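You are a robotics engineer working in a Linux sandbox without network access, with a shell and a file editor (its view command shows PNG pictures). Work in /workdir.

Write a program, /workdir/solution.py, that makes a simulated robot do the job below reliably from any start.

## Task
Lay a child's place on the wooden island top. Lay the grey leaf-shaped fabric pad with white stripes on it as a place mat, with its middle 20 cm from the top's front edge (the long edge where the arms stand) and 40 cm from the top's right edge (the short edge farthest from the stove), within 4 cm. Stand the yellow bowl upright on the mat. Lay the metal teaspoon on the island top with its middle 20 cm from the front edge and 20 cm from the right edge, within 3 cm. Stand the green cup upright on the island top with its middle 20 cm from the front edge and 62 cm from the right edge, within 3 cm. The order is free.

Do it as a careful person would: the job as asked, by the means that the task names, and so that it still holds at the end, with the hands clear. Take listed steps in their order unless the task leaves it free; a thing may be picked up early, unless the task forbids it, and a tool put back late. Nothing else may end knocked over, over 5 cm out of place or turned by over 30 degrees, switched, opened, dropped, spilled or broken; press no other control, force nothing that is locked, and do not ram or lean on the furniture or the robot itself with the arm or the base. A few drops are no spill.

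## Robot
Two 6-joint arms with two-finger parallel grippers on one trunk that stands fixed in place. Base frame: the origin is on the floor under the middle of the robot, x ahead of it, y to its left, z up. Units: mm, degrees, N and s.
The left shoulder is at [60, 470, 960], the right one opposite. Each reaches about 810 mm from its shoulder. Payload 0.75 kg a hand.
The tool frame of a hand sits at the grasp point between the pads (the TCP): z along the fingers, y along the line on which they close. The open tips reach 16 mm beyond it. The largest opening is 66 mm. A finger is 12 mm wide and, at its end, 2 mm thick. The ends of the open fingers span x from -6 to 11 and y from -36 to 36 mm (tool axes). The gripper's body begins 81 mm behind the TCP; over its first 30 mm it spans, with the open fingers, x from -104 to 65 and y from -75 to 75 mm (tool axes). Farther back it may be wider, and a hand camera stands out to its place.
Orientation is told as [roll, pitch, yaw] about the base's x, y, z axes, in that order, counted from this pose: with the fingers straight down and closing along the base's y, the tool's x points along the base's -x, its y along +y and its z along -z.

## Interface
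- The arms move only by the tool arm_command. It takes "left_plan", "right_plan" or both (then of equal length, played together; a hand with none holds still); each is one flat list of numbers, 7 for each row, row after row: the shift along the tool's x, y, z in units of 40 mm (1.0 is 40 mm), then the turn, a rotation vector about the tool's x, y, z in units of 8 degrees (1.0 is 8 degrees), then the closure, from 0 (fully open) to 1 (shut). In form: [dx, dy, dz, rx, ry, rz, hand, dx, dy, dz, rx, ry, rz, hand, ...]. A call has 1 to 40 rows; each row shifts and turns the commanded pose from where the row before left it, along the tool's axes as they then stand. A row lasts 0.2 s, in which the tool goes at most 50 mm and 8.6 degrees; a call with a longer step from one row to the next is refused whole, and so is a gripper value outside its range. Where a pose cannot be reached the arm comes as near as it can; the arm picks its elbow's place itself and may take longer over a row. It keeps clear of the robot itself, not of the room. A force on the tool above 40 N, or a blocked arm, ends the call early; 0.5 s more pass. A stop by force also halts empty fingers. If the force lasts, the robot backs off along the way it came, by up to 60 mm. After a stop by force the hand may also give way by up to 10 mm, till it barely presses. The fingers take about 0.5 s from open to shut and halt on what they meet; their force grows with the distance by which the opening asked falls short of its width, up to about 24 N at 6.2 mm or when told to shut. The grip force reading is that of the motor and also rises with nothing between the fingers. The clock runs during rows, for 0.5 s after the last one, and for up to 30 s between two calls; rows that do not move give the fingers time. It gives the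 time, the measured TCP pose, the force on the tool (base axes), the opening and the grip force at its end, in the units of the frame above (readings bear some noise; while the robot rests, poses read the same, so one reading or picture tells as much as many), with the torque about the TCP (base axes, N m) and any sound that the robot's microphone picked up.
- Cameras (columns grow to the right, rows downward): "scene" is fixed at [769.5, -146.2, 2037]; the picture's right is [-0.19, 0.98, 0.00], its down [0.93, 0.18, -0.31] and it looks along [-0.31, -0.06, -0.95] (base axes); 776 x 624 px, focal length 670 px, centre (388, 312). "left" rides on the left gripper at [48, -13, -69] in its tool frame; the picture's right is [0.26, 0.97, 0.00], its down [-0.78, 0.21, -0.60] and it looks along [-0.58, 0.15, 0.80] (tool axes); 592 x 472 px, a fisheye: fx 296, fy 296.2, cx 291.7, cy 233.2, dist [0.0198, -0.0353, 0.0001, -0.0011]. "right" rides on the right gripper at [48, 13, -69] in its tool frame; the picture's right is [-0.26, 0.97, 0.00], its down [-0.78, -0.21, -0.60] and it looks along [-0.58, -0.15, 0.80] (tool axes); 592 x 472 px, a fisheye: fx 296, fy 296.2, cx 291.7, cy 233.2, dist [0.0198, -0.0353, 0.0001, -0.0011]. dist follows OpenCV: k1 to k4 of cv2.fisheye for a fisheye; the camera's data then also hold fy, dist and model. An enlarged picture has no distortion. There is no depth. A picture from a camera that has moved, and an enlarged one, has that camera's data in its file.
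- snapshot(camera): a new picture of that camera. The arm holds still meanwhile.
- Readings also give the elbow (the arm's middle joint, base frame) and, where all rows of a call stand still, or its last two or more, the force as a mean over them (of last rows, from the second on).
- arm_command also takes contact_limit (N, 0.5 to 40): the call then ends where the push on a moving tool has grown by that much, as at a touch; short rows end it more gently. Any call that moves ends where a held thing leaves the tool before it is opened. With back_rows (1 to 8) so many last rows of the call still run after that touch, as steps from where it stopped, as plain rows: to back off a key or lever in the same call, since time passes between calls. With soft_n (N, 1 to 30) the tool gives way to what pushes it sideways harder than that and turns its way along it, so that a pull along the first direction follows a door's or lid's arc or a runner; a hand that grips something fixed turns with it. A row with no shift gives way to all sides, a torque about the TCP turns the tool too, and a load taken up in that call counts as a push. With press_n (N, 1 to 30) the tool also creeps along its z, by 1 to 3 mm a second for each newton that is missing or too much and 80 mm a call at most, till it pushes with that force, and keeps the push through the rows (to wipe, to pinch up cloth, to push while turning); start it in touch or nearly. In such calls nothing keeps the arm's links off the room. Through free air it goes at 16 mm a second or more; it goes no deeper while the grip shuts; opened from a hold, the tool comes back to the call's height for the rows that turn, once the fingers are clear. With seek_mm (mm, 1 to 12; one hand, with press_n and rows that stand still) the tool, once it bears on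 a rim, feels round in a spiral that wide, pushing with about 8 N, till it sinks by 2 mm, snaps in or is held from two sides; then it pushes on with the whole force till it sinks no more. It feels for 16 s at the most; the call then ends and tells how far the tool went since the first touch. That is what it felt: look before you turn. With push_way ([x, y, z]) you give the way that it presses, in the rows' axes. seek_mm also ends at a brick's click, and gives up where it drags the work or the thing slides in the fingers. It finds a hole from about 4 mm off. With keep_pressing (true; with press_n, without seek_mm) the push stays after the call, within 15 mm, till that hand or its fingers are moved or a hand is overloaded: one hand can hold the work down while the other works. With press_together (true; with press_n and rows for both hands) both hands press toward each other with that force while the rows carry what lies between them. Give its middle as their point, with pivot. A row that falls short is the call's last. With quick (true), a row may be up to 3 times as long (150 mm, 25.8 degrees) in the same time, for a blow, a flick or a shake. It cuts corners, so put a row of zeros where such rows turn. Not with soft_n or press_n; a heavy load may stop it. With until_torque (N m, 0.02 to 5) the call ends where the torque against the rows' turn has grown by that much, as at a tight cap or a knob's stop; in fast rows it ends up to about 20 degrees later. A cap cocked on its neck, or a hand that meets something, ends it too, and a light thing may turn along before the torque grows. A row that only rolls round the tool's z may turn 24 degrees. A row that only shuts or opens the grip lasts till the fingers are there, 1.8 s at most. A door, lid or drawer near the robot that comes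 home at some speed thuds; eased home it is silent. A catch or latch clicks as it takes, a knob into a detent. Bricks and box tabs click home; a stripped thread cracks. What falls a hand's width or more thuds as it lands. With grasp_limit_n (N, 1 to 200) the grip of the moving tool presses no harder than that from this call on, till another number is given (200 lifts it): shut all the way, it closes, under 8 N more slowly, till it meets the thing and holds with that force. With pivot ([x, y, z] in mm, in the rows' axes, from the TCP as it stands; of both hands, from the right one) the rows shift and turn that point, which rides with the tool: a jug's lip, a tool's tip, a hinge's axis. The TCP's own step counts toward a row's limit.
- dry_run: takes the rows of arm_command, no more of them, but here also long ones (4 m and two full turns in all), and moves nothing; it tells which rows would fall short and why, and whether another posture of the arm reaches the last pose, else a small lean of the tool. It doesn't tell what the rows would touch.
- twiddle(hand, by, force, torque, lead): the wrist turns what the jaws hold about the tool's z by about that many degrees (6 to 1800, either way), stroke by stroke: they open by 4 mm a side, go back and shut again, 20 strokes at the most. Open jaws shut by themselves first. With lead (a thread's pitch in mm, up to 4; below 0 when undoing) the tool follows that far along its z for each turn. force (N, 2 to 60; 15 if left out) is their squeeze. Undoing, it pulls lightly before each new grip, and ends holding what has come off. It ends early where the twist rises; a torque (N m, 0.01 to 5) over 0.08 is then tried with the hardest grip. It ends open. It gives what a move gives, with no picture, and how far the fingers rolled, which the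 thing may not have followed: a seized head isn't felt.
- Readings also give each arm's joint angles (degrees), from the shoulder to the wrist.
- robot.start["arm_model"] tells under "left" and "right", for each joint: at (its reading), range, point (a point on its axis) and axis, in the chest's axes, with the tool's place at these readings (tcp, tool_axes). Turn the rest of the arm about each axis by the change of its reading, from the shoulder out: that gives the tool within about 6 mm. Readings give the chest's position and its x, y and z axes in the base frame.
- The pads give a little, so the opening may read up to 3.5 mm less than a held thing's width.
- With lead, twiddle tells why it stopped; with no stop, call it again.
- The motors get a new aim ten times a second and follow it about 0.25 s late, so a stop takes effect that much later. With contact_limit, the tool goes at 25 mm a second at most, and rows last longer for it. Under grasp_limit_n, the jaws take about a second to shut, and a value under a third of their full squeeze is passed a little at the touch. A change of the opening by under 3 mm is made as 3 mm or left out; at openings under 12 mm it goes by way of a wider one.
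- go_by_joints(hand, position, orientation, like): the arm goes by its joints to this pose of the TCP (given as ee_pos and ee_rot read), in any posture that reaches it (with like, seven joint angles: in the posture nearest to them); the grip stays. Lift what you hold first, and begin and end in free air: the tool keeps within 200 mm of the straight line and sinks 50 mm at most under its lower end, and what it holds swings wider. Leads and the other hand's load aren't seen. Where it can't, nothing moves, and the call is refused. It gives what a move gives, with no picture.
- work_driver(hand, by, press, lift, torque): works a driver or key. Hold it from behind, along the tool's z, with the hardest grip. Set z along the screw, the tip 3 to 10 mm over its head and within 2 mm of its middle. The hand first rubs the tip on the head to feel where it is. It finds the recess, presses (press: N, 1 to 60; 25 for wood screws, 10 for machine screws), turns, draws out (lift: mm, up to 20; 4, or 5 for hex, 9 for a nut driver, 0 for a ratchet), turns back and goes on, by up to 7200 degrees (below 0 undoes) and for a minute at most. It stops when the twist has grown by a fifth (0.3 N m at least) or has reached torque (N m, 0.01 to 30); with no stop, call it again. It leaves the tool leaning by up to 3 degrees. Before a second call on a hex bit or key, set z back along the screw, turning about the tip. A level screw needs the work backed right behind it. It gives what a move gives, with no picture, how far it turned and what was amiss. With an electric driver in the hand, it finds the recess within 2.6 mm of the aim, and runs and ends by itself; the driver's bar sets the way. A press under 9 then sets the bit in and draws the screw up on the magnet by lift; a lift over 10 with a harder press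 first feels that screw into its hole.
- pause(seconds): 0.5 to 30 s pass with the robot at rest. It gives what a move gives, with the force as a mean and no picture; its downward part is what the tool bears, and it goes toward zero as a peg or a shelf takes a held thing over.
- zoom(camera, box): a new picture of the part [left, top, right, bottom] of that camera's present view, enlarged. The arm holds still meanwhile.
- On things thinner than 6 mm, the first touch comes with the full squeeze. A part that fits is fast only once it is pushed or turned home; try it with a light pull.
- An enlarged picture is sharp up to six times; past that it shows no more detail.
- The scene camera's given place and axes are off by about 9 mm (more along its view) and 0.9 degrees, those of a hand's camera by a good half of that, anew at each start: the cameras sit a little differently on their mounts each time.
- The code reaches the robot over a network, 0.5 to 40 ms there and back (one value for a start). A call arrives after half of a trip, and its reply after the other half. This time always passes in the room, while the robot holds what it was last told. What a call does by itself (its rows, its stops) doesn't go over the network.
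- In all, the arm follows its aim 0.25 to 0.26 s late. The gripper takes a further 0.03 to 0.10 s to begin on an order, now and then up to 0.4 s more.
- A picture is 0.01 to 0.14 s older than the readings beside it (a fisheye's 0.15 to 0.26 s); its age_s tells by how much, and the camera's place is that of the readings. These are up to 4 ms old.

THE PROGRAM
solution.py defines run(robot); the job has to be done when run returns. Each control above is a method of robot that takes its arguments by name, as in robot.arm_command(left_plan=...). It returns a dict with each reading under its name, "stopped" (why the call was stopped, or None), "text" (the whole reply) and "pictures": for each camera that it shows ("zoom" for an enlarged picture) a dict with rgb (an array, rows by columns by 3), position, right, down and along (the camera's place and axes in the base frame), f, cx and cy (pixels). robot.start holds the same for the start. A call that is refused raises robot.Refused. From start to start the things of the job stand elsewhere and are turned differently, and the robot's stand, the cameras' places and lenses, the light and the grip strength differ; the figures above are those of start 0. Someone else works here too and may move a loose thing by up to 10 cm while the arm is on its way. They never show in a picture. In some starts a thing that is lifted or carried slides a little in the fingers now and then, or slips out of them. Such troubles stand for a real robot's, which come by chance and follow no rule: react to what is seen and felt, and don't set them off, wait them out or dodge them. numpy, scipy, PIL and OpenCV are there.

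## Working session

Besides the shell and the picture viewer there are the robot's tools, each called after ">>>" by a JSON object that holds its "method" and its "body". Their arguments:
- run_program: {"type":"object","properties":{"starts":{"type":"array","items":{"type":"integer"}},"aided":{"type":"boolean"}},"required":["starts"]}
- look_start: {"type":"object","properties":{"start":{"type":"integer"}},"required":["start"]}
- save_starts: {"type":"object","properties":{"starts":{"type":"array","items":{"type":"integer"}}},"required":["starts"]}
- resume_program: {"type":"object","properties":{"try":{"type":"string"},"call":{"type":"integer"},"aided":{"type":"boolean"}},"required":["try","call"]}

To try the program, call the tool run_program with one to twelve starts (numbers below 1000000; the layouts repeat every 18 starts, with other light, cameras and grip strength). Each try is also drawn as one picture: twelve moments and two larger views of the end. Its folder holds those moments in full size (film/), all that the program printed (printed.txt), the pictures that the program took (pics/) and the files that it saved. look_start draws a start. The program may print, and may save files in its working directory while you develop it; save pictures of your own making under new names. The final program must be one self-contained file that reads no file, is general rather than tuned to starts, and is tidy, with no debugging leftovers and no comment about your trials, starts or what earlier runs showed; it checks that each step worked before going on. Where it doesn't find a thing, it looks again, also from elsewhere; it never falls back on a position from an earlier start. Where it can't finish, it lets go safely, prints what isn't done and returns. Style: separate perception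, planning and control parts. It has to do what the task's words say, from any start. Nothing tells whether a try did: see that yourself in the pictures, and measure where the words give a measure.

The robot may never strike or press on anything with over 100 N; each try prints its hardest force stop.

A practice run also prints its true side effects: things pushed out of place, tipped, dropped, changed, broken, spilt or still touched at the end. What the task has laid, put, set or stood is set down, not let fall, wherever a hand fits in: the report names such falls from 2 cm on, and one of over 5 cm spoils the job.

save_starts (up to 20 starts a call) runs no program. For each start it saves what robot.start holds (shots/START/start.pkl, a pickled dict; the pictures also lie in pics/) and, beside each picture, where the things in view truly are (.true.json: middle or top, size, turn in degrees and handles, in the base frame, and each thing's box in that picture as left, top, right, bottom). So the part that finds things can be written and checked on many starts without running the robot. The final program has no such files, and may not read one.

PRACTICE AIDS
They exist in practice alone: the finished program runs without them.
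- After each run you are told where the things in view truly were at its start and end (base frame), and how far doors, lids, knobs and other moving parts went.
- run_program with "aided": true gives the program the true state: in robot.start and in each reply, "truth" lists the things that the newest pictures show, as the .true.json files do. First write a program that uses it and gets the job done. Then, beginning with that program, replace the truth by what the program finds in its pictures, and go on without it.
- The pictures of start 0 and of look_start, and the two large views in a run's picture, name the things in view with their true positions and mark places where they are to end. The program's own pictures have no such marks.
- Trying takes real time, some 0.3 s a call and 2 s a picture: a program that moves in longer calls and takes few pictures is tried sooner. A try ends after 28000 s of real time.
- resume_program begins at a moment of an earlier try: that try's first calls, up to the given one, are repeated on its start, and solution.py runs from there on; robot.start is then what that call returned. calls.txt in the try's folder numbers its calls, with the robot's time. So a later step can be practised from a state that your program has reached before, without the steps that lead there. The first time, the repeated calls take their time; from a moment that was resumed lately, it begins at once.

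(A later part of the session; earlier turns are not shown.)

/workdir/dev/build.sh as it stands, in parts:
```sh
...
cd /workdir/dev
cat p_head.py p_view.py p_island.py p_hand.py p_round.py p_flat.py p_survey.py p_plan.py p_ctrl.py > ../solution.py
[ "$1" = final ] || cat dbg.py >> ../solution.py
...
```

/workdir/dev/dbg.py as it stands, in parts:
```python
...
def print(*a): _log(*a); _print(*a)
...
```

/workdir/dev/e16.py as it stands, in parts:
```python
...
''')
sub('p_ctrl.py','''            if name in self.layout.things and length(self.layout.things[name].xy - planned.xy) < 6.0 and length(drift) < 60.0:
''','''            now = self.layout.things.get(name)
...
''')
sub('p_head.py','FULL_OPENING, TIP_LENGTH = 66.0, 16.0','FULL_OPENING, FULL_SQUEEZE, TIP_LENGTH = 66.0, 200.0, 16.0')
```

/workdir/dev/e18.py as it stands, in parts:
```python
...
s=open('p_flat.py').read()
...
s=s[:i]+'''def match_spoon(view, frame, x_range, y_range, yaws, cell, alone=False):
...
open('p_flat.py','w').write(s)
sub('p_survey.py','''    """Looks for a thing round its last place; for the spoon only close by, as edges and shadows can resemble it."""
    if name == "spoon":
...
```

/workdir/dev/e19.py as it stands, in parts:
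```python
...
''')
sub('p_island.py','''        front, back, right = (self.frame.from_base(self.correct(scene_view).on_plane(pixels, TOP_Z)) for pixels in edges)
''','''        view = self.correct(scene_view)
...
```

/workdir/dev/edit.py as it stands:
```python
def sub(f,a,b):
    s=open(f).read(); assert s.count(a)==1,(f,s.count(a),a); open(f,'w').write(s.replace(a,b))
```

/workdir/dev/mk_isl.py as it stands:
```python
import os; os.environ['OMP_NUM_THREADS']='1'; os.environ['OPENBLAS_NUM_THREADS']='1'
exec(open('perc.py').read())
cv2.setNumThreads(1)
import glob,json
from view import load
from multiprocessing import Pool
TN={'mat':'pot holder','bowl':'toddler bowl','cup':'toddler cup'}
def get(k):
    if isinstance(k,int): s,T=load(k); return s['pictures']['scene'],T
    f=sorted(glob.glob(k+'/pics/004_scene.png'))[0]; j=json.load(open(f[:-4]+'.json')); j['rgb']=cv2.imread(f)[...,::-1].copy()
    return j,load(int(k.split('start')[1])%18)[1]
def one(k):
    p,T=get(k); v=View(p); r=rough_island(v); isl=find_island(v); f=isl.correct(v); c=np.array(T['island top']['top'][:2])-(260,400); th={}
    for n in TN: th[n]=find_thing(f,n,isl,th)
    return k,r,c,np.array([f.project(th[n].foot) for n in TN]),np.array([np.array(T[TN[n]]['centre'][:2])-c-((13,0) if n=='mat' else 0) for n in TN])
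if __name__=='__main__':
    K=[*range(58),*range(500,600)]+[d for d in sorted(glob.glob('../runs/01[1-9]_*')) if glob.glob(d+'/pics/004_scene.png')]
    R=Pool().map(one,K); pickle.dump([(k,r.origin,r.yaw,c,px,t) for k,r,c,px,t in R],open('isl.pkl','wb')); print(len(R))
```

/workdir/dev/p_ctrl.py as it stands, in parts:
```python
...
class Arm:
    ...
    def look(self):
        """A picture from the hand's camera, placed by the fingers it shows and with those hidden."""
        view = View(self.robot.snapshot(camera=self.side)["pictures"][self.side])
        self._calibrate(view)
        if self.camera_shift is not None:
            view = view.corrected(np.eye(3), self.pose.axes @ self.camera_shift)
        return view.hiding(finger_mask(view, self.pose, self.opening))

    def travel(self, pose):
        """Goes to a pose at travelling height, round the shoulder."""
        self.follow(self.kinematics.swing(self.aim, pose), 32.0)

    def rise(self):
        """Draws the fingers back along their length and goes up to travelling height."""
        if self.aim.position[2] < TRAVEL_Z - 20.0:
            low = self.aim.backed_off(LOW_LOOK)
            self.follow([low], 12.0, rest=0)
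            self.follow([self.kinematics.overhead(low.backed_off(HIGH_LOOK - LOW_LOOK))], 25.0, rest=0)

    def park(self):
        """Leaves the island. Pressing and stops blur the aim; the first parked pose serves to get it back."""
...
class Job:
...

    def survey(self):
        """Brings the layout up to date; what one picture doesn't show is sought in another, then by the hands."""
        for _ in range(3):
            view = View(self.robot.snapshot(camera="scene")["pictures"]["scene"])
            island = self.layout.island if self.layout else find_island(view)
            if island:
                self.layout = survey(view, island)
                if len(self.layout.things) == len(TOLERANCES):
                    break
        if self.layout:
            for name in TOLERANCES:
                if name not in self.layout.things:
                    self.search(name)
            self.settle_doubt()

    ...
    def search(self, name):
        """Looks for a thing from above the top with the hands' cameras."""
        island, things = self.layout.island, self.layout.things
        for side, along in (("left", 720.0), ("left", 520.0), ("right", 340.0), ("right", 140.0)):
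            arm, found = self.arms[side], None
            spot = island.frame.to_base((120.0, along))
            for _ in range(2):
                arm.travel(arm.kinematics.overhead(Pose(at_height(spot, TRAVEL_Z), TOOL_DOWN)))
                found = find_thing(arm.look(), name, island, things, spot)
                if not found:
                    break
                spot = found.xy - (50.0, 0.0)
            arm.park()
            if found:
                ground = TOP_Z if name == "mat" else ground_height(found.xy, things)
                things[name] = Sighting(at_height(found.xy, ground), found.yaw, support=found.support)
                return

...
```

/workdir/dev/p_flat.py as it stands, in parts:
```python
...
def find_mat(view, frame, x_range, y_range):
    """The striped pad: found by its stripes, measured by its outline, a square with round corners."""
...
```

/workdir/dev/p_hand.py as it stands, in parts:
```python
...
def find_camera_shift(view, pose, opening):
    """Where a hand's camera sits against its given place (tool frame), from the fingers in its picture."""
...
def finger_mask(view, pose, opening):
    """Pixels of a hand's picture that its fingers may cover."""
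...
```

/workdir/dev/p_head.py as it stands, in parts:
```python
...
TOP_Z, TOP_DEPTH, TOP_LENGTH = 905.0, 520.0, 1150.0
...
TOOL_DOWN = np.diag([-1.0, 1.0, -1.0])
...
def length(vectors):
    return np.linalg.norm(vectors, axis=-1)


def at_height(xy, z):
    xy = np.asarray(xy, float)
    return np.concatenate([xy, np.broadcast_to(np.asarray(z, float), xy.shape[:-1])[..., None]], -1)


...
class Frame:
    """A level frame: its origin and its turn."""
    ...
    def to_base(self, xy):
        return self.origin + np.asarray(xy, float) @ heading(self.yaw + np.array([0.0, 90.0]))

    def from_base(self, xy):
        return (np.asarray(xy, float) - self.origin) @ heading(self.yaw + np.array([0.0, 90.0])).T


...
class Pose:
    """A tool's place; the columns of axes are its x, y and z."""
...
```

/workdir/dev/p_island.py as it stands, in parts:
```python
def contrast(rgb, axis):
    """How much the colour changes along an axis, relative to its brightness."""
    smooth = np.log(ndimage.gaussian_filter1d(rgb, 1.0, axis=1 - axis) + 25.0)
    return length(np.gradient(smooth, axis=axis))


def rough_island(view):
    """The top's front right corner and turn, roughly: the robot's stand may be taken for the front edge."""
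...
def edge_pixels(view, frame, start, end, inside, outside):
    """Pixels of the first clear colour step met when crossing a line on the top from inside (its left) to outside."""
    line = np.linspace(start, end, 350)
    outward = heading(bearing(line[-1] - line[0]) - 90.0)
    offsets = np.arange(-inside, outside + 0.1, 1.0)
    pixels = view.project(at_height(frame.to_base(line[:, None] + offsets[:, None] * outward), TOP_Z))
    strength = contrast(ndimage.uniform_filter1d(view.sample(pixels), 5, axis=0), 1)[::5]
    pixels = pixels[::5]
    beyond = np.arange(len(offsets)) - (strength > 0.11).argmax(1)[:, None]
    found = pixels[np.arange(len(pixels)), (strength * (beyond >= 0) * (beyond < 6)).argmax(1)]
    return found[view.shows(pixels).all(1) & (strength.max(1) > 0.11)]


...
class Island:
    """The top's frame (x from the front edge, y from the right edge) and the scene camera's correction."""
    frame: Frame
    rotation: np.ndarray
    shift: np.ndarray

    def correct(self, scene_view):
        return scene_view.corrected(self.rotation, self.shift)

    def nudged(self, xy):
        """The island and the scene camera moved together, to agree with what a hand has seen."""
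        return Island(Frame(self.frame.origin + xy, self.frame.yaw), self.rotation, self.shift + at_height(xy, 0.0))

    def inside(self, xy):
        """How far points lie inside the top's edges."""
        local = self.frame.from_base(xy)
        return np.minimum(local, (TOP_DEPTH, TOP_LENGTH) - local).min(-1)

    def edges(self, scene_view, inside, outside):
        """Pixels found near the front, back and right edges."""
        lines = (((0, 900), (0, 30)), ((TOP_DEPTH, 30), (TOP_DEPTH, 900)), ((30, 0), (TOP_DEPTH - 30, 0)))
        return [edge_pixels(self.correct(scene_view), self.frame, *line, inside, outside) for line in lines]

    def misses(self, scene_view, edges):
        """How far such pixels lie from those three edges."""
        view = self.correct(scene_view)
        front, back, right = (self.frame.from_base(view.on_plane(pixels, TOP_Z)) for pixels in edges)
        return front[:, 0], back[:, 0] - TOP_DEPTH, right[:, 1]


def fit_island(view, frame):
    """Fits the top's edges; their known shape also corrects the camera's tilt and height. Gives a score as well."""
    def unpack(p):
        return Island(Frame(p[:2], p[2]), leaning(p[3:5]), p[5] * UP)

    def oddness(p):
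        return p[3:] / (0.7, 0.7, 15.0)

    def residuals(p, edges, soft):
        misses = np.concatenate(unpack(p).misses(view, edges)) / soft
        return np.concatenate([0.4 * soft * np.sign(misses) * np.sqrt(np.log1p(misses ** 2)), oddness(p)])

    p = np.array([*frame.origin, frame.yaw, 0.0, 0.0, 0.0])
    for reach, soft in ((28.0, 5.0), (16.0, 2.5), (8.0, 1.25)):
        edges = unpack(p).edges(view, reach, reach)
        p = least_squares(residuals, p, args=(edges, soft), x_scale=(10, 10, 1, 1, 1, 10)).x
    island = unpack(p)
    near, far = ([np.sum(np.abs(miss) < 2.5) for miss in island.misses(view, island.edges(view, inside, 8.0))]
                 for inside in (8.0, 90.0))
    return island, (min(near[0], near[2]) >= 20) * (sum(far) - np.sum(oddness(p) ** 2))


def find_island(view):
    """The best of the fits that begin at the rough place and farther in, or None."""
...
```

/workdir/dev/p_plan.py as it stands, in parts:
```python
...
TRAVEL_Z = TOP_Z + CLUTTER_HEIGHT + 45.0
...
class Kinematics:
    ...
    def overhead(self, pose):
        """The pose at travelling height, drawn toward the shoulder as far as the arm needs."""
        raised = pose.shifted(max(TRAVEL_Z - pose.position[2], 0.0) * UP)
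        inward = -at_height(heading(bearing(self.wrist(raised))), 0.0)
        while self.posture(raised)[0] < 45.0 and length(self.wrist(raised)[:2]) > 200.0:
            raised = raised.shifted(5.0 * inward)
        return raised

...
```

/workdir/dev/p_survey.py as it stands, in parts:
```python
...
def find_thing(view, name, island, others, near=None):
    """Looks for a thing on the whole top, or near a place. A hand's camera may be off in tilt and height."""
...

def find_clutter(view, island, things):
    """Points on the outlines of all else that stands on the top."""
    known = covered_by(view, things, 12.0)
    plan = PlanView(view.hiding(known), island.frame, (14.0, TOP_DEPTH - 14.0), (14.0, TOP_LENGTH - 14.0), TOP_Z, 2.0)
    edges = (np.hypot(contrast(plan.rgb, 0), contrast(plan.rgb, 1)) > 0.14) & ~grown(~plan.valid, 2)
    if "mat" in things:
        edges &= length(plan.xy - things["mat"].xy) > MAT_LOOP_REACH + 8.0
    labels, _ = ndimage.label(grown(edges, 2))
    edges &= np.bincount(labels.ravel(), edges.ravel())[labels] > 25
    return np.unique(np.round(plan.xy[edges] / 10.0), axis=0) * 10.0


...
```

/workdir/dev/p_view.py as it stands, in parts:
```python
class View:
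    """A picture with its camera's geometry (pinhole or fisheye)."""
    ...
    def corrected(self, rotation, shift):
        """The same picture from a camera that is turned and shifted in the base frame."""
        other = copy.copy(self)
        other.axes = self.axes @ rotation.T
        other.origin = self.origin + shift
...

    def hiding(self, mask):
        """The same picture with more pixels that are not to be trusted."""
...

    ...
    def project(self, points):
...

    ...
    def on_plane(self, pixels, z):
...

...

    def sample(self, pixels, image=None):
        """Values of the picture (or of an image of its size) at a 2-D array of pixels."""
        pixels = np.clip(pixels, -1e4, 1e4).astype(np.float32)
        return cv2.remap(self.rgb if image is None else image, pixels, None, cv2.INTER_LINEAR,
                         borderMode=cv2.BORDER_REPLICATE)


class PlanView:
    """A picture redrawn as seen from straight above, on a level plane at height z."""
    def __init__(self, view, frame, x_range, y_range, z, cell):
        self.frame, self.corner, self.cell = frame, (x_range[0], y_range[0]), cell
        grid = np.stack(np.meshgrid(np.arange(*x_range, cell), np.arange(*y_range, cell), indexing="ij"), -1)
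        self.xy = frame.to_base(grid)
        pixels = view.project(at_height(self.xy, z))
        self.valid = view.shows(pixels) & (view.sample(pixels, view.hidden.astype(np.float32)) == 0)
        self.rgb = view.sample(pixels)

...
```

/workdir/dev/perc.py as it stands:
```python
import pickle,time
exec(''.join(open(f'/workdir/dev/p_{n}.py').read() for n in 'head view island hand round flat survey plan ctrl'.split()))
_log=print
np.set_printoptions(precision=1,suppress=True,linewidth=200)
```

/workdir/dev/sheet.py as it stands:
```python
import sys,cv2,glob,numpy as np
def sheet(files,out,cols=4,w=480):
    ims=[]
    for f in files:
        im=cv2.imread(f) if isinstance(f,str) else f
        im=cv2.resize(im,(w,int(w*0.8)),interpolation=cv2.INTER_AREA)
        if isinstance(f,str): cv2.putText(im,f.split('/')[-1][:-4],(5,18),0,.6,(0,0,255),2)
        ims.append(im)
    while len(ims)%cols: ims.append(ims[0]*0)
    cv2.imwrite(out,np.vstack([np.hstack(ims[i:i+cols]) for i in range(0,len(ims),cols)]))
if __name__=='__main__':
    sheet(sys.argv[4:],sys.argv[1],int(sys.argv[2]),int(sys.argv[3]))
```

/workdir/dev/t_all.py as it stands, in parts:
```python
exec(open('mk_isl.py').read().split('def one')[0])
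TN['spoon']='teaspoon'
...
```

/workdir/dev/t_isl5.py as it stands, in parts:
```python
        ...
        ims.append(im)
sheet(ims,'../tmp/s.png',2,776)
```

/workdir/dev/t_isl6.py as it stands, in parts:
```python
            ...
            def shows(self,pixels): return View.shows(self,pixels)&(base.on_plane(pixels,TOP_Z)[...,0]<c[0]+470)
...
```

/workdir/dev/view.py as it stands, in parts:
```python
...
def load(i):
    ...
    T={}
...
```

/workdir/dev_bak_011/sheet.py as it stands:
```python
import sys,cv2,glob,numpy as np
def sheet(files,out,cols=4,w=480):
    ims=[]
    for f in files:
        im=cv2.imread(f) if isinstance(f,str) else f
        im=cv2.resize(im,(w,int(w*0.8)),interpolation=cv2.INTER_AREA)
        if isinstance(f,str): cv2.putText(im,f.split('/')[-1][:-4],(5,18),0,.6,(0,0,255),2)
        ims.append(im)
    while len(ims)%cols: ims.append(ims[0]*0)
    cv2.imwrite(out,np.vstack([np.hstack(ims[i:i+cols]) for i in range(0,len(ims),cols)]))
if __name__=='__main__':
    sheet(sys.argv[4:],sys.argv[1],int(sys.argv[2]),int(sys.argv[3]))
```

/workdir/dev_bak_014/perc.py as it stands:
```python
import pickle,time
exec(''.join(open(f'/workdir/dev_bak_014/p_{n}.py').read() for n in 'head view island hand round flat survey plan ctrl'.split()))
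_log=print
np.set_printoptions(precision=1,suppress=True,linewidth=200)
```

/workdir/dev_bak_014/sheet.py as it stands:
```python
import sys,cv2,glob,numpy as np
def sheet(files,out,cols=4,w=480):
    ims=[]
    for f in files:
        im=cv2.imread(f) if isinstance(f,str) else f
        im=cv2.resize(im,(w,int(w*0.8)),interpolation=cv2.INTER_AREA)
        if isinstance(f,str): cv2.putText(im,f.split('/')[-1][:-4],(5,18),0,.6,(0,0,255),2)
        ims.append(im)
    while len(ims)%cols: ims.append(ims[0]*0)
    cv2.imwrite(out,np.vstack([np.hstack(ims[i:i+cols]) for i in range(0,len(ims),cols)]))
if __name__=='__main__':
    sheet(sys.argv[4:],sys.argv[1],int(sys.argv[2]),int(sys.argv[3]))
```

```bash
cd /workdir/dev; cat > t_isl8.py <<'EOF'
exec(open('mk_isl.py').read().split('def one')[0])
from sheet import sheet
def one(k):
    p,T=get(k); v=View(p); isl=find_island(v)
    near,far=([int(np.sum(np.abs(m)<2.5)) for m in isl.misses(v,isl.edges(v,i,8.))] for i in(8.,90.))
    plan=PlanView(isl.correct(v),isl.frame,(30,490),(-6,6),TOP_Z,1.); s=contrast(ndimage.uniform_filter1d(plan.rgb,12,axis=0),1).max(1)[plan.valid.all(1)]
    return k,near,far,float(np.median(s))
if __name__=='__main__':
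    R=Pool().map(one,[d[0] for d in pickle.load(open('isl.pkl','rb'))])
    A=sorted(R,key=lambda r:r[1][2])[:4]; B=sorted(R,key=lambda r:r[3])[:6]; C=sorted(R,key=lambda r:r[1][0])[:4]
    for r in A+[0]+B+[0]+C: print(r)
    ims=[]
    for r in A[:3]+B[:3]:
        im=get(r[0])[0]['rgb'][...,::-1].copy(); cv2.putText(im,str(r[0])[-8:],(10,40),0,1.3,(0,0,255),3); ims.append(im)
    sheet(ims,'../tmp/s.png',3,600)
EOF
time python3 t_isl8.py
```

```text
(531, [49, 70, 21], [36, 64, 21], 0.4725131094455719)
(513, [38, 67, 46], [19, 62, 32], 0.3959769010543823)
(36, [52, 67, 54], [31, 63, 50], 0.18934080004692078)
(45, [48, 61, 54], [32, 58, 46], 0.24905367195606232)
0
(555, [36, 40, 61], [27, 36, 56], 0.1633508801460266)
('../runs/013_start27', [70, 70, 64], [55, 64, 64], 0.16391140222549438)
(27, [64, 70, 64], [51, 64, 64], 0.16451610624790192)
(36, [52, 67, 54], [31, 63, 50], 0.18934080004692078)
('../runs/017_start125', [69, 24, 64], [46, 24, 64], 0.20288440585136414)
('../runs/017_start123', [56, 35, 66], [43, 31, 65], 0.2251449078321457)
0
(555, [36, 40, 61], [27, 36, 56], 0.1633508801460266)
(510, [38, 70, 69], [27, 62, 67], 0.32856619358062744)
(513, [38, 67, 46], [19, 62, 32], 0.3959769010543823)
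(501, [41, 62, 70], [28, 58, 66], 0.2823794484138489)
real	1m40.710s
user	3m12.732s
sys	0m2.000s
```

View /workdir/tmp/s.png

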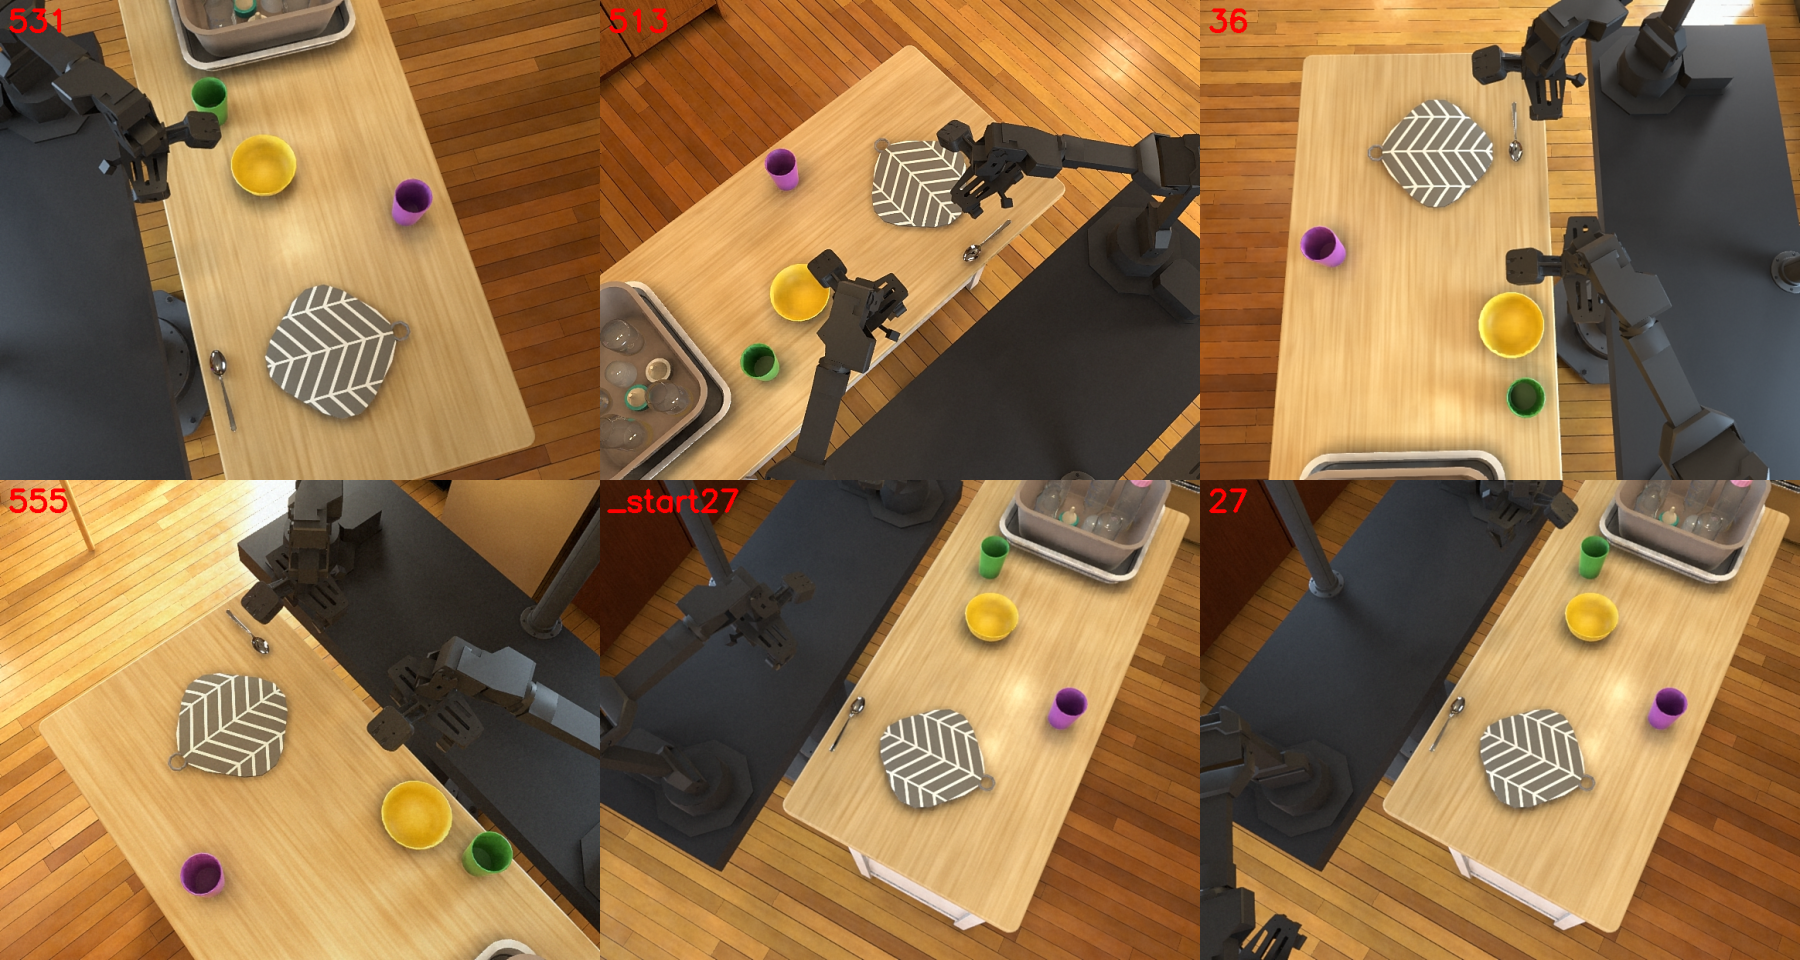

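```bash
cd /workdir/dev; cat > t_cam.py <<'EOF'
exec(open('mk_isl.py').read().split('def one')[0])
D=pickle.load(open('isl.pkl','rb')); R={}
for d in D:
    k=d[0] if isinstance(d[0],int) else int(d[0].split('start')[1])
    if k in R: continue
    p,T=get(d[0]); v=View(p); c=d[3]
    def vis(y): return int(v.shows(v.project(at_height(c+np.stack([np.linspace(30,490,70),np.full(70,y)],-1),TOP_Z))).sum())
    least=min(y for y in np.arange(-900,300,5.) if vis(y)>=8)
    def margin(xy,z=TOP_Z):
        q=v.project(at_height(c+xy,z)); return min(q[0],q[1],776-q[0],624-q[1])
    R[k]=(least,vis(-8),v.origin-(*c,0),v.on_plane(v.centre,TOP_Z)-c,v.focal[0],min(margin(np.array(T[n]['centre'][:2])-c) for n in('teaspoon','toddler cup','toddler bowl')))
for k,r in sorted(R.items(),key=lambda a:-a[1][0])[:12]: print(k,*r)
print(len(R),np.percentile([r[5] for r in R.values()],[0,2,10,50])); print(np.percentile([r[3] for r in R.values()],[0,10,50,90,100],axis=0).T); print(np.percentile([r[2] for r in R.values()],[0,10,50,90,100],axis=0).T)
EOF
python3 t_cam.py
```

```text
531 -50.0 31 [ 134.   111.3 2056.4] [219.1 430.7] 857.2 129.70680081615683
580 -115.0 70 [ 226.4  -29.4 2048.1] [147.3 366.1] 754.0 115.43730487333136
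566 -120.0 70 [ 172.8  322.7 2077. ] [180.2 406.8] 696.6 104.30433509671866
250001 -120.0 70 [ 409.4  415.9 1956.5] [141.7 395.5] 834.4 126.20038089650654
39 -125.0 70 [  97.7  368.4 1946.6] [154.5 379.7] 827.5 147.86843287163435
53 -125.0 70 [ 420.3  392.5 1954.1] [168.5 408.4] 778.6 160.00766459200395
587 -125.0 70 [ 438.4  375.9 1948.7] [190.8 408.4] 771.1 154.33545416944196
36 -130.0 70 [ 115.1  693.3 1924.3] [113.  422.2] 694.8 103.44668292597248
44 -135.0 70 [ 437.9  387.1 1937.8] [164.3 397.9] 780.8 149.51831258915172
506 -135.0 70 [ 210.6  637.  1952.3] [171.4 435.1] 723.2 115.8529927800746
578 -140.0 70 [ 219.9  643.8 1950.5] [179.  429.2] 727.8 116.54941223888306
19 -150.0 54 [ 152.8  192.6 2071.7] [248.4 396.5] 842.4 104.7075313258315
182 [ 73.7  77.2  91.1 129.9]
[[ -3.6  75.4 143.9 202.1 248.4]
 [159.5 195.1 343.9 399.6 435.1]]
[[-204.7  211.5  393.1  526.1  619.5]
 [-116.5  109.7  348.8  624.7  743.4]
 [1879.2 1912.8 1967.  2056.7 2244. ]]
```

```bash
cd /workdir/dev; cat > t_hisl.py <<'EOF'
exec(open('mk_isl.py').read().split('def one')[0])
from sheet import sheet
def one(k):
    s,T=load(k); c=np.array(T['island top']['top'][:2])-(260,400); pos=np.array(s['right_ee_pos'])
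    loc=pos[:2]-c
    if not(-40<loc[1]<330): return
    pose=Pose(pos,Rotation.from_euler('xyz',s['right_ee_rot'],degrees=True).as_matrix()@TOOL_DOWN); v=View(s['pictures']['right'])
    v=v.corrected(np.eye(3),pose.axes@find_camera_shift(v,pose,66.)); v=v.hiding(finger_mask(v,pose,66.))
    m=find_mat(v,Frame(c),(-40,560),(-60,800)); t=np.array(T['pot holder']['centre'][:2])-c-(11.5,0)
    e=edge_pixels(v,Frame(c),(120,0),(350,0),40,60); y=v.on_plane(e,TOP_Z)[:,1]-c[1]
    return k,loc,m and m.xy-c-t,len(e),np.percentile(y,[25,50,75]) if len(e) else None,s['pictures']['right']['rgb'][...,::-1]
if __name__=='__main__':
    R=[r for r in Pool().map(one,[*range(58),*range(500,600)]) if r]
    for r in R[:25]: print(*r[:5])
    E=np.array([r[2][1]-r[4][1] for r in R if r[2] is not None and r[4] is not None]); print(len(R),len(E),np.percentile(E,[0,5,25,50,75,95,100]))
    sheet([r[5] for r in R[:8]],'../tmp/s.png',4,400)
EOF
python3 t_hisl.py
```

```text
1 [  0.6 252.1] [-23.1  18.6] 53 [31. 33. 34.]
2 [ 50.7 303.1] [-18.9   9.3] 46 [ 5.5 25.  29.2]
5 [  9.7 267.9] [-1.4  4.1] 57 [ 8. 10. 26.]
6 [ 46.3 245.3] [ 42.2 -16.6] 61 [-9. 13. 27.]
9 [ 56.5 261.7] [36.7 -9.1] 53 [ 1. 20. 32.]
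11 [ 45.1 293.2] [-20.6  13.2] 56 [-23.5  16.5  31. ]
13 [ 24.8 226.6] [-13.2  -3.5] 61 [ 3.  5. 18.]
14 [-11.6 233.1] [ 14.  -28.1] 54 [-18.5  -3.5  17.8]
15 [ 45.6 243.5] [-15.9   0.4] 51 [ 8. 10. 21.]
16 [ 16.7 275. ] [-22.3   9.4] 52 [-8.3 15.  25. ]
17 [  9.3 308.9] [ 8.8 -1.6] 50 [-21.    9.5  25. ]
18 [ -0.2 301.5] [-27.5   1. ] 41 [-36. -12.  18.]
20 [ 80.  232.6] [-17.   10.1] 47 [11.5 19.  26. ]
22 [ 15.7 272.5] [-27.7  11.1] 42 [30.  32.5 34. ]
25 [  0.6 252.6] [16.8 -8.1] 55 [-12.   -4.   13.5]
29 [ 54.4 308.6] [-19.2  12.3] 51 [-10.   33.   33.5]
32 [  0.7 252.2] [  0.5 -10.8] 60 [-24.5  -4.5  18.5]
35 [ 59.5 266.4] [ 12.5 -17. ] 49 [-22.   7.  23.]
36 [ 26.  228.1] [-22.7   3.2] 63 [12.  14.  27.5]
39 [ 64.4 276.3] [ -4.1 -12.2] 51 [-35.  -8.  19.]
41 [  4.7 259.6] [-7.6  0.1] 58 [ 6.2  9.  18.2]
42 [ 57.8 263.9] [ 39.  -15.9] 43 [-6.  8. 19.]
43 [  3.8 257.6] [ 9.  -9.4] 55 [-9.  9. 24.]
44 [ 22.8 290.9] [-14.    3.2] 43 [11. 14. 26.]
45 [ 51.  252.5] [ 27.2 -10.9] 51 [-5. 15. 28.]
87 87 [-37.4 -28.2 -18.5 -13.5  -8.1   0.5  13. ]
```

View /workdir/tmp/s.png

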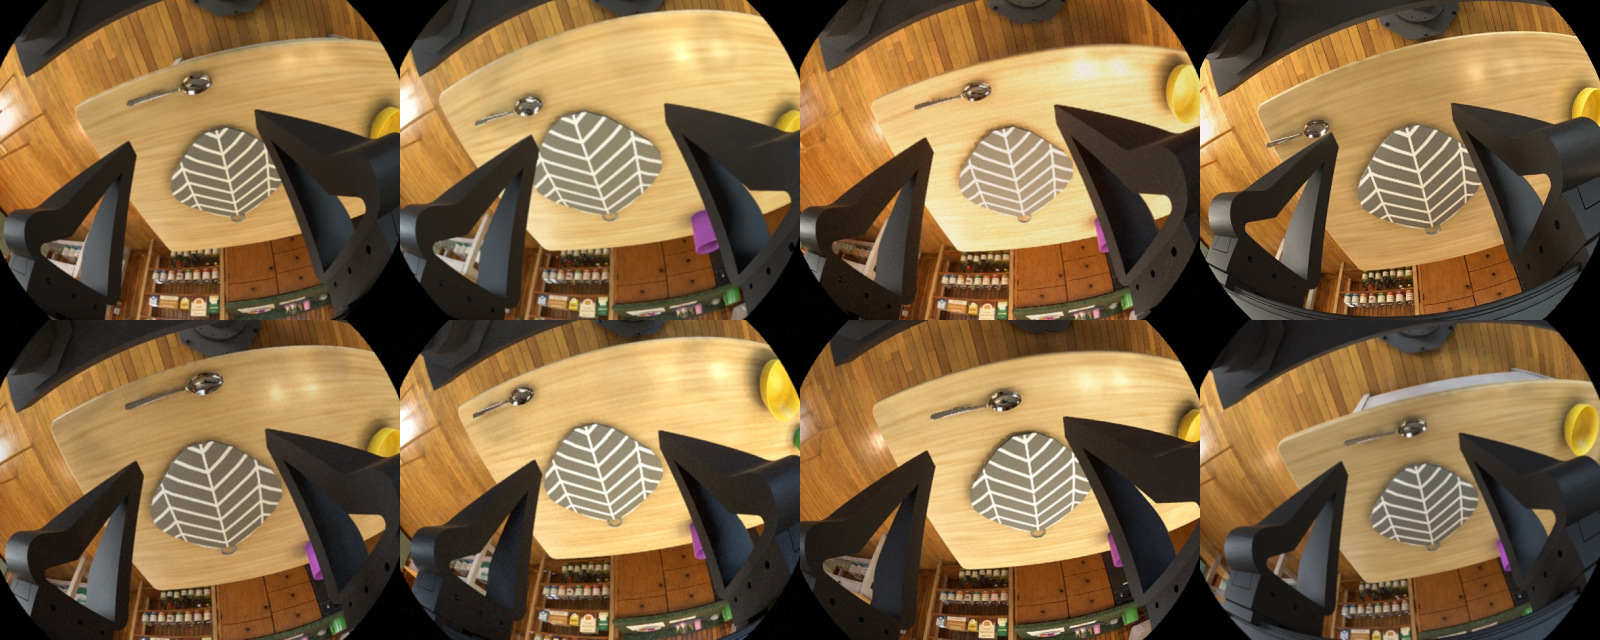

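```bash
cd /workdir/dev; cp -r /workdir/dev /workdir/dev_bak_v2; cat > e20.py <<'EOF'
from edit import sub
sub('p_view.py','''    def sample(self, pixels, image=None):
''','''    def trusts(self, pixels):
        """Which of a 2-D array of pixels are in the picture and not hidden."""
        return self.shows(pixels) & (self.sample(pixels, self.hidden.astype(np.float32)) == 0)

    def sample(self, pixels, image=None):
''')
sub('p_view.py','view.shows(pixels) & (view.sample(pixels, view.hidden.astype(np.float32)) == 0)','view.trusts(pixels)')
sub('p_island.py','found[view.shows(pixels).all(1) &','found[view.trusts(pixels).all(1) &')
sub('p_island.py','''        return p[3:] / (0.7, 0.7, 15.0)
''','''        return p[3:] / ((3.0, 3.0, 8.0) if view.by_hand else (0.7, 0.7, 15.0))
''')
sub('p_island.py','(min(near[0], near[2]) >= 20) *','(near[0] >= 20 and near[2] >= 8) *')
EOF
PYTHONPATH=. python3 e20.py; cat > t_hisl.py <<'EOF'
exec(open('mk_isl.py').read().split('def one')[0])
from sheet import sheet
def one(k):
    s,T=load(k); c=np.array(T['island top']['top'][:2])-(260,400); pos=np.array(s['right_ee_pos'])
    loc=pos[:2]-c
    if not(-40<loc[1]<330): return
    pose=Pose(pos,Rotation.from_euler('xyz',s['right_ee_rot'],degrees=True).as_matrix()@TOOL_DOWN); v=View(s['pictures']['right'])
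    v=v.corrected(np.eye(3),pose.axes@find_camera_shift(v,pose,66.)); v=v.hiding(finger_mask(v,pose,66.))
    t=np.array(T['pot holder']['centre'][:2])-c-(11.5,0); r=rough_island(v); isl=find_island(v); im=s['pictures']['right']['rgb'][...,::-1].copy()
    if not isl: return k,None,r and r.origin-c,im
    m=find_thing(isl.correct(v),'mat',isl,{})
    box=np.concatenate([np.linspace(a,b,30) for a,b in itertools.pairwise([(0,900),(0,0),(520,0),(520,900)])])
    cv2.polylines(im,[isl.correct(v).project(at_height(isl.frame.to_base(box),TOP_Z)).round().astype(np.int32)],False,(0,0,255),1)
    return k,m and isl.frame.from_base(m.xy)-t,r.origin-c,im
if __name__=='__main__':
    R=[r for r in Pool().map(one,[*range(58),*range(500,600)]) if r]
    bad=[r for r in R if r[1] is None or length(r[1])>12]
    for r in bad[:30]: print(*r[:3])
    E=np.array([r[1] for r in R if r[1] is not None]); print(len(R),len(bad),np.percentile(E,[0,5,25,50,75,95,100],axis=0).T)
    sheet([r[3] for r in bad[:8]],'../tmp/s.png',4,400)
EOF
time python3 t_hisl.py
```

```text
6 None [366.8 -95.5]
9 None [275.1 -58.6]
14 None [ 72.6 -92. ]
17 None [ 83.3 -83.3]
20 None [-11.3  19.4]
25 None [108.6 -89.8]
35 None [ 69.8 -77.4]
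42 None [137.6   7.8]
45 None [ 67.3 -54.1]
53 None [ 77.1 -82. ]
501 None [-16.7  19.2]
503 None [ 81.6 -87. ]
509 None [37.1 25. ]
510 None [124.6  -9.2]
513 [-18.3  -5.5] [ 61.1 -43.4]
514 None [-56.1  19.3]
524 None [-8.2 21.3]
527 None [-5.8 25. ]
539 None [ 78. -90.]
542 None [-11.2  21.4]
546 None [275.1 -58.6]
554 None [ 116.3 -124.3]
568 None [-61.8  21.2]
569 None [-12.6  32.9]
571 [-11.1  -6.7] [-24.3  18.9]
572 None [  81.3 -145.4]
581 None [31.3 27.6]
583 None [ 46.2 -65.6]
593 None [ 76.1 -74.1]
596 None [-9.8 28.8]
87 30 [[-18.3 -11.1  -9.   -8.4  -7.5  -6.2  -3.6]
 [ -6.7  -5.1  -2.8  -1.7  -0.1   3.    3.8]]
real	1m14.465s
user	2m16.325s
sys	0m2.277s
```

```bash
cd /workdir/dev; grep -n 'trusts' p_*.py; cat > e21.py <<'EOF'
from edit import sub
sub('p_island.py','''    """The top's frame (x from the front edge, y from the right edge) and the scene camera's correction."""
    frame: Frame
    rotation: np.ndarray
    shift: np.ndarray

    def correct(self, scene_view):
        return scene_view.corrected(self.rotation, self.shift)

    def nudged(self, xy):
        """The island and the scene camera moved together, to agree with what a hand has seen."""
        return Island(Frame(self.frame.origin + xy, self.frame.yaw), self.rotation, self.shift + at_height(xy, 0.0))
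''','''    """The top's frame (x from the front edge, y from the right edge) and the correction of the camera that saw it."""
    frame: Frame
    rotation: np.ndarray
    shift: np.ndarray
    right_edge_seen: bool = True

    def correct(self, view):
        return view.corrected(self.rotation, self.shift)

    def nudged(self, xy):
        """The island and the camera moved together, to agree with what a hand has seen."""
        return replace(self, frame=Frame(self.frame.origin + xy, self.frame.yaw), shift=self.shift + at_height(xy, 0.0))
''')
sub('p_island.py','''    def edges(self, scene_view, inside, outside):''','''    def edges(self, view, inside, outside):''')
sub('p_island.py','edge_pixels(self.correct(scene_view), self.frame','edge_pixels(self.correct(view), self.frame')
sub('p_island.py','''    def misses(self, scene_view, edges):
        """How far such pixels lie from those three edges."""
        view = self.correct(scene_view)
        front, back, right = (self.frame.from_base(view.on_plane(pixels, TOP_Z)) for pixels in edges)
''','''    def misses(self, view, edges):
        """How far such pixels lie from those three edges."""
        front, back, right = (self.frame.from_base(self.correct(view).on_plane(pixels, TOP_Z)) for pixels in edges)
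''')
s=open('p_island.py').read()
i=s.index('    return island, (near[0]')
s=s[:i]+'''    return replace(island, right_edge_seen=near[2] >= 8), (near[0] >= 20) * (sum(far) - np.sum(oddness(p) ** 2))


def best_island(view, frame, shifts):
    """The best of the fits that begin at the given shifts of a frame, or None."""
    island, score = max((fit_island(view, frame.moved(shift)) for shift in shifts), key=lambda fit: fit[1])
    return island if score > 0.0 else None


def find_island(scene_view):
    rough = rough_island(scene_view)
    return rough and best_island(scene_view, rough, [(inward, 0.0) for inward in np.arange(0.0, 100.0, 12.0)])


'''
open('p_island.py','w').write(s)
sub('p_head.py','''    def from_base(self, xy):''','''    def moved(self, xy):
        """The frame with its origin at one of its own points."""
        return Frame(self.to_base(xy), self.yaw)

    def from_base(self, xy):''')
sub('p_survey.py','''def find_clutter(''','''def find_right_edge(island, scene_view, hand_view):
    """Completes an island whose right edge the scene camera misses: a hand sees how far the mat lies from that edge."""
    by_hand = best_island(hand_view, island.frame, itertools.product((-25.0, 0.0, 25.0), range(-150, 31, 30)))
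    if not by_hand or not by_hand.right_edge_seen:
        return None
    distances = []
    for top, view in ((island, scene_view), (by_hand, hand_view)):
        mat = find_thing(top.correct(view), "mat", top, {})
        if not mat:
            return None
        distances.append(top.frame.from_base(mat.xy)[1])
    return replace(island, frame=island.frame.moved((0.0, distances[0] - distances[1])), right_edge_seen=True)


def find_clutter(''')
sub('p_ctrl.py','''    def survey(self):
''','''    def locate_island(self, scene_view):
        """The island, or None. If its right edge is out of the scene picture, the right hand looks for that."""
        island, arm = find_island(scene_view), self.arms["right"]
        if not island or island.right_edge_seen:
            return island
        for spot in ((30.0, 170.0), (0.0, 230.0), (60.0, 110.0)):
            arm.hover(island.frame.to_base(spot))
            whole = find_right_edge(island, scene_view, arm.look())
            if whole:
                break
        arm.park()
        return whole

    def survey(self):
''')
sub('p_ctrl.py','else find_island(view)','else self.locate_island(view)')
sub('p_ctrl.py','''                arm.travel(arm.kinematics.overhead(Pose(at_height(spot, TRAVEL_Z), TOOL_DOWN)))
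''','''                arm.hover(spot)
''')
sub('p_ctrl.py','''    def rise(self):''','''    def hover(self, xy):
        """Goes over a place with the fingers straight down, to look around."""
        self.travel(self.kinematics.overhead(Pose(at_height(xy, TRAVEL_Z), TOOL_DOWN)))

    def rise(self):''')
EOF
PYTHONPATH=. python3 e21.py; cat > t_hisl.py <<'EOF'
exec(open('mk_isl.py').read().split('def one')[0])
def one(k):
    s,T=load(k); c=np.array(T['island top']['top'][:2])-(260,400); pos=np.array(s['right_ee_pos'])
    loc=pos[:2]-c
    if not(-40<loc[1]<330): return
    pose=Pose(pos,Rotation.from_euler('xyz',s['right_ee_rot'],degrees=True).as_matrix()@TOOL_DOWN); v=View(s['pictures']['right'])
    v=v.corrected(np.eye(3),pose.axes@find_camera_shift(v,pose,66.)); v=v.hiding(finger_mask(v,pose,66.))
    full=View(s['pictures']['scene']); cut=c[1]+25+k%4*15
    class V2(View):
        def shows(self,pixels): return View.shows(self,pixels)&(full.on_plane(pixels,TOP_Z)[...,1]>cut)
    sv=V2(s['pictures']['scene']); isl=find_island(sv)
    if not isl or isl.right_edge_seen: return k,None,'scene',isl and isl.frame.origin-c
    t0=time.process_time(); w=find_right_edge(isl,sv,v); t0=time.process_time()-t0
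    if not w: return k,None,'hand',isl.frame.origin-c
    cup=find_thing(w.correct(sv),'cup',w,{})
    return k,w.frame.from_base(cup.xy)-(np.array(T['toddler cup']['centre'][:2])-c),t0,isl.frame.origin-c
if __name__=='__main__':
    R=[r for r in Pool().map(one,[*range(58),*range(500,600)]) if r]
    bad=[r for r in R if r[1] is None or length(r[1])>12]
    for r in bad[:30]: print(*r)
    E=np.array([[*r[1],r[2]] for r in R if r[1] is not None]); print(len(R),len(bad),np.percentile(E,[0,5,25,50,75,95,100],axis=0).T)
EOF
time python3 t_hisl.py
```

```text
p_island.py:40:    return found[view.trusts(pixels).all(1) & (strength.max(1) > 0.11)]
p_view.py:69:    def trusts(self, pixels):
p_view.py:88:        self.valid = view.trusts(pixels)multiprocessing.pool.RemoteTraceback: 
"""
Traceback (most recent call last):
  File "/workdir/dev/t_hisl.py", line 16, in one
    return k,w.frame.from_base(cup.xy)-(np.array(T['toddler cup']['centre'][:2])-c),t0,isl.frame.origin-c
                               ^^^^^^
AttributeError: 'NoneType' object has no attribute 'xy'
"""

The above exception was the direct cause of the following exception:

Traceback (most recent call last):
  File "/workdir/dev/t_hisl.py", line 18, in <module>
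    R=[r for r in Pool().map(one,[*range(58),*range(500,600)]) if r]
                  ~~~~~~~~~~^^^^^^^^^^^^^^^^^^^^^^^^^^^^^^^^^^
AttributeError: 'NoneType' object has no attribute 'xy'

real	1m0.087s
user	1m46.303s
sys	0m2.413s
```

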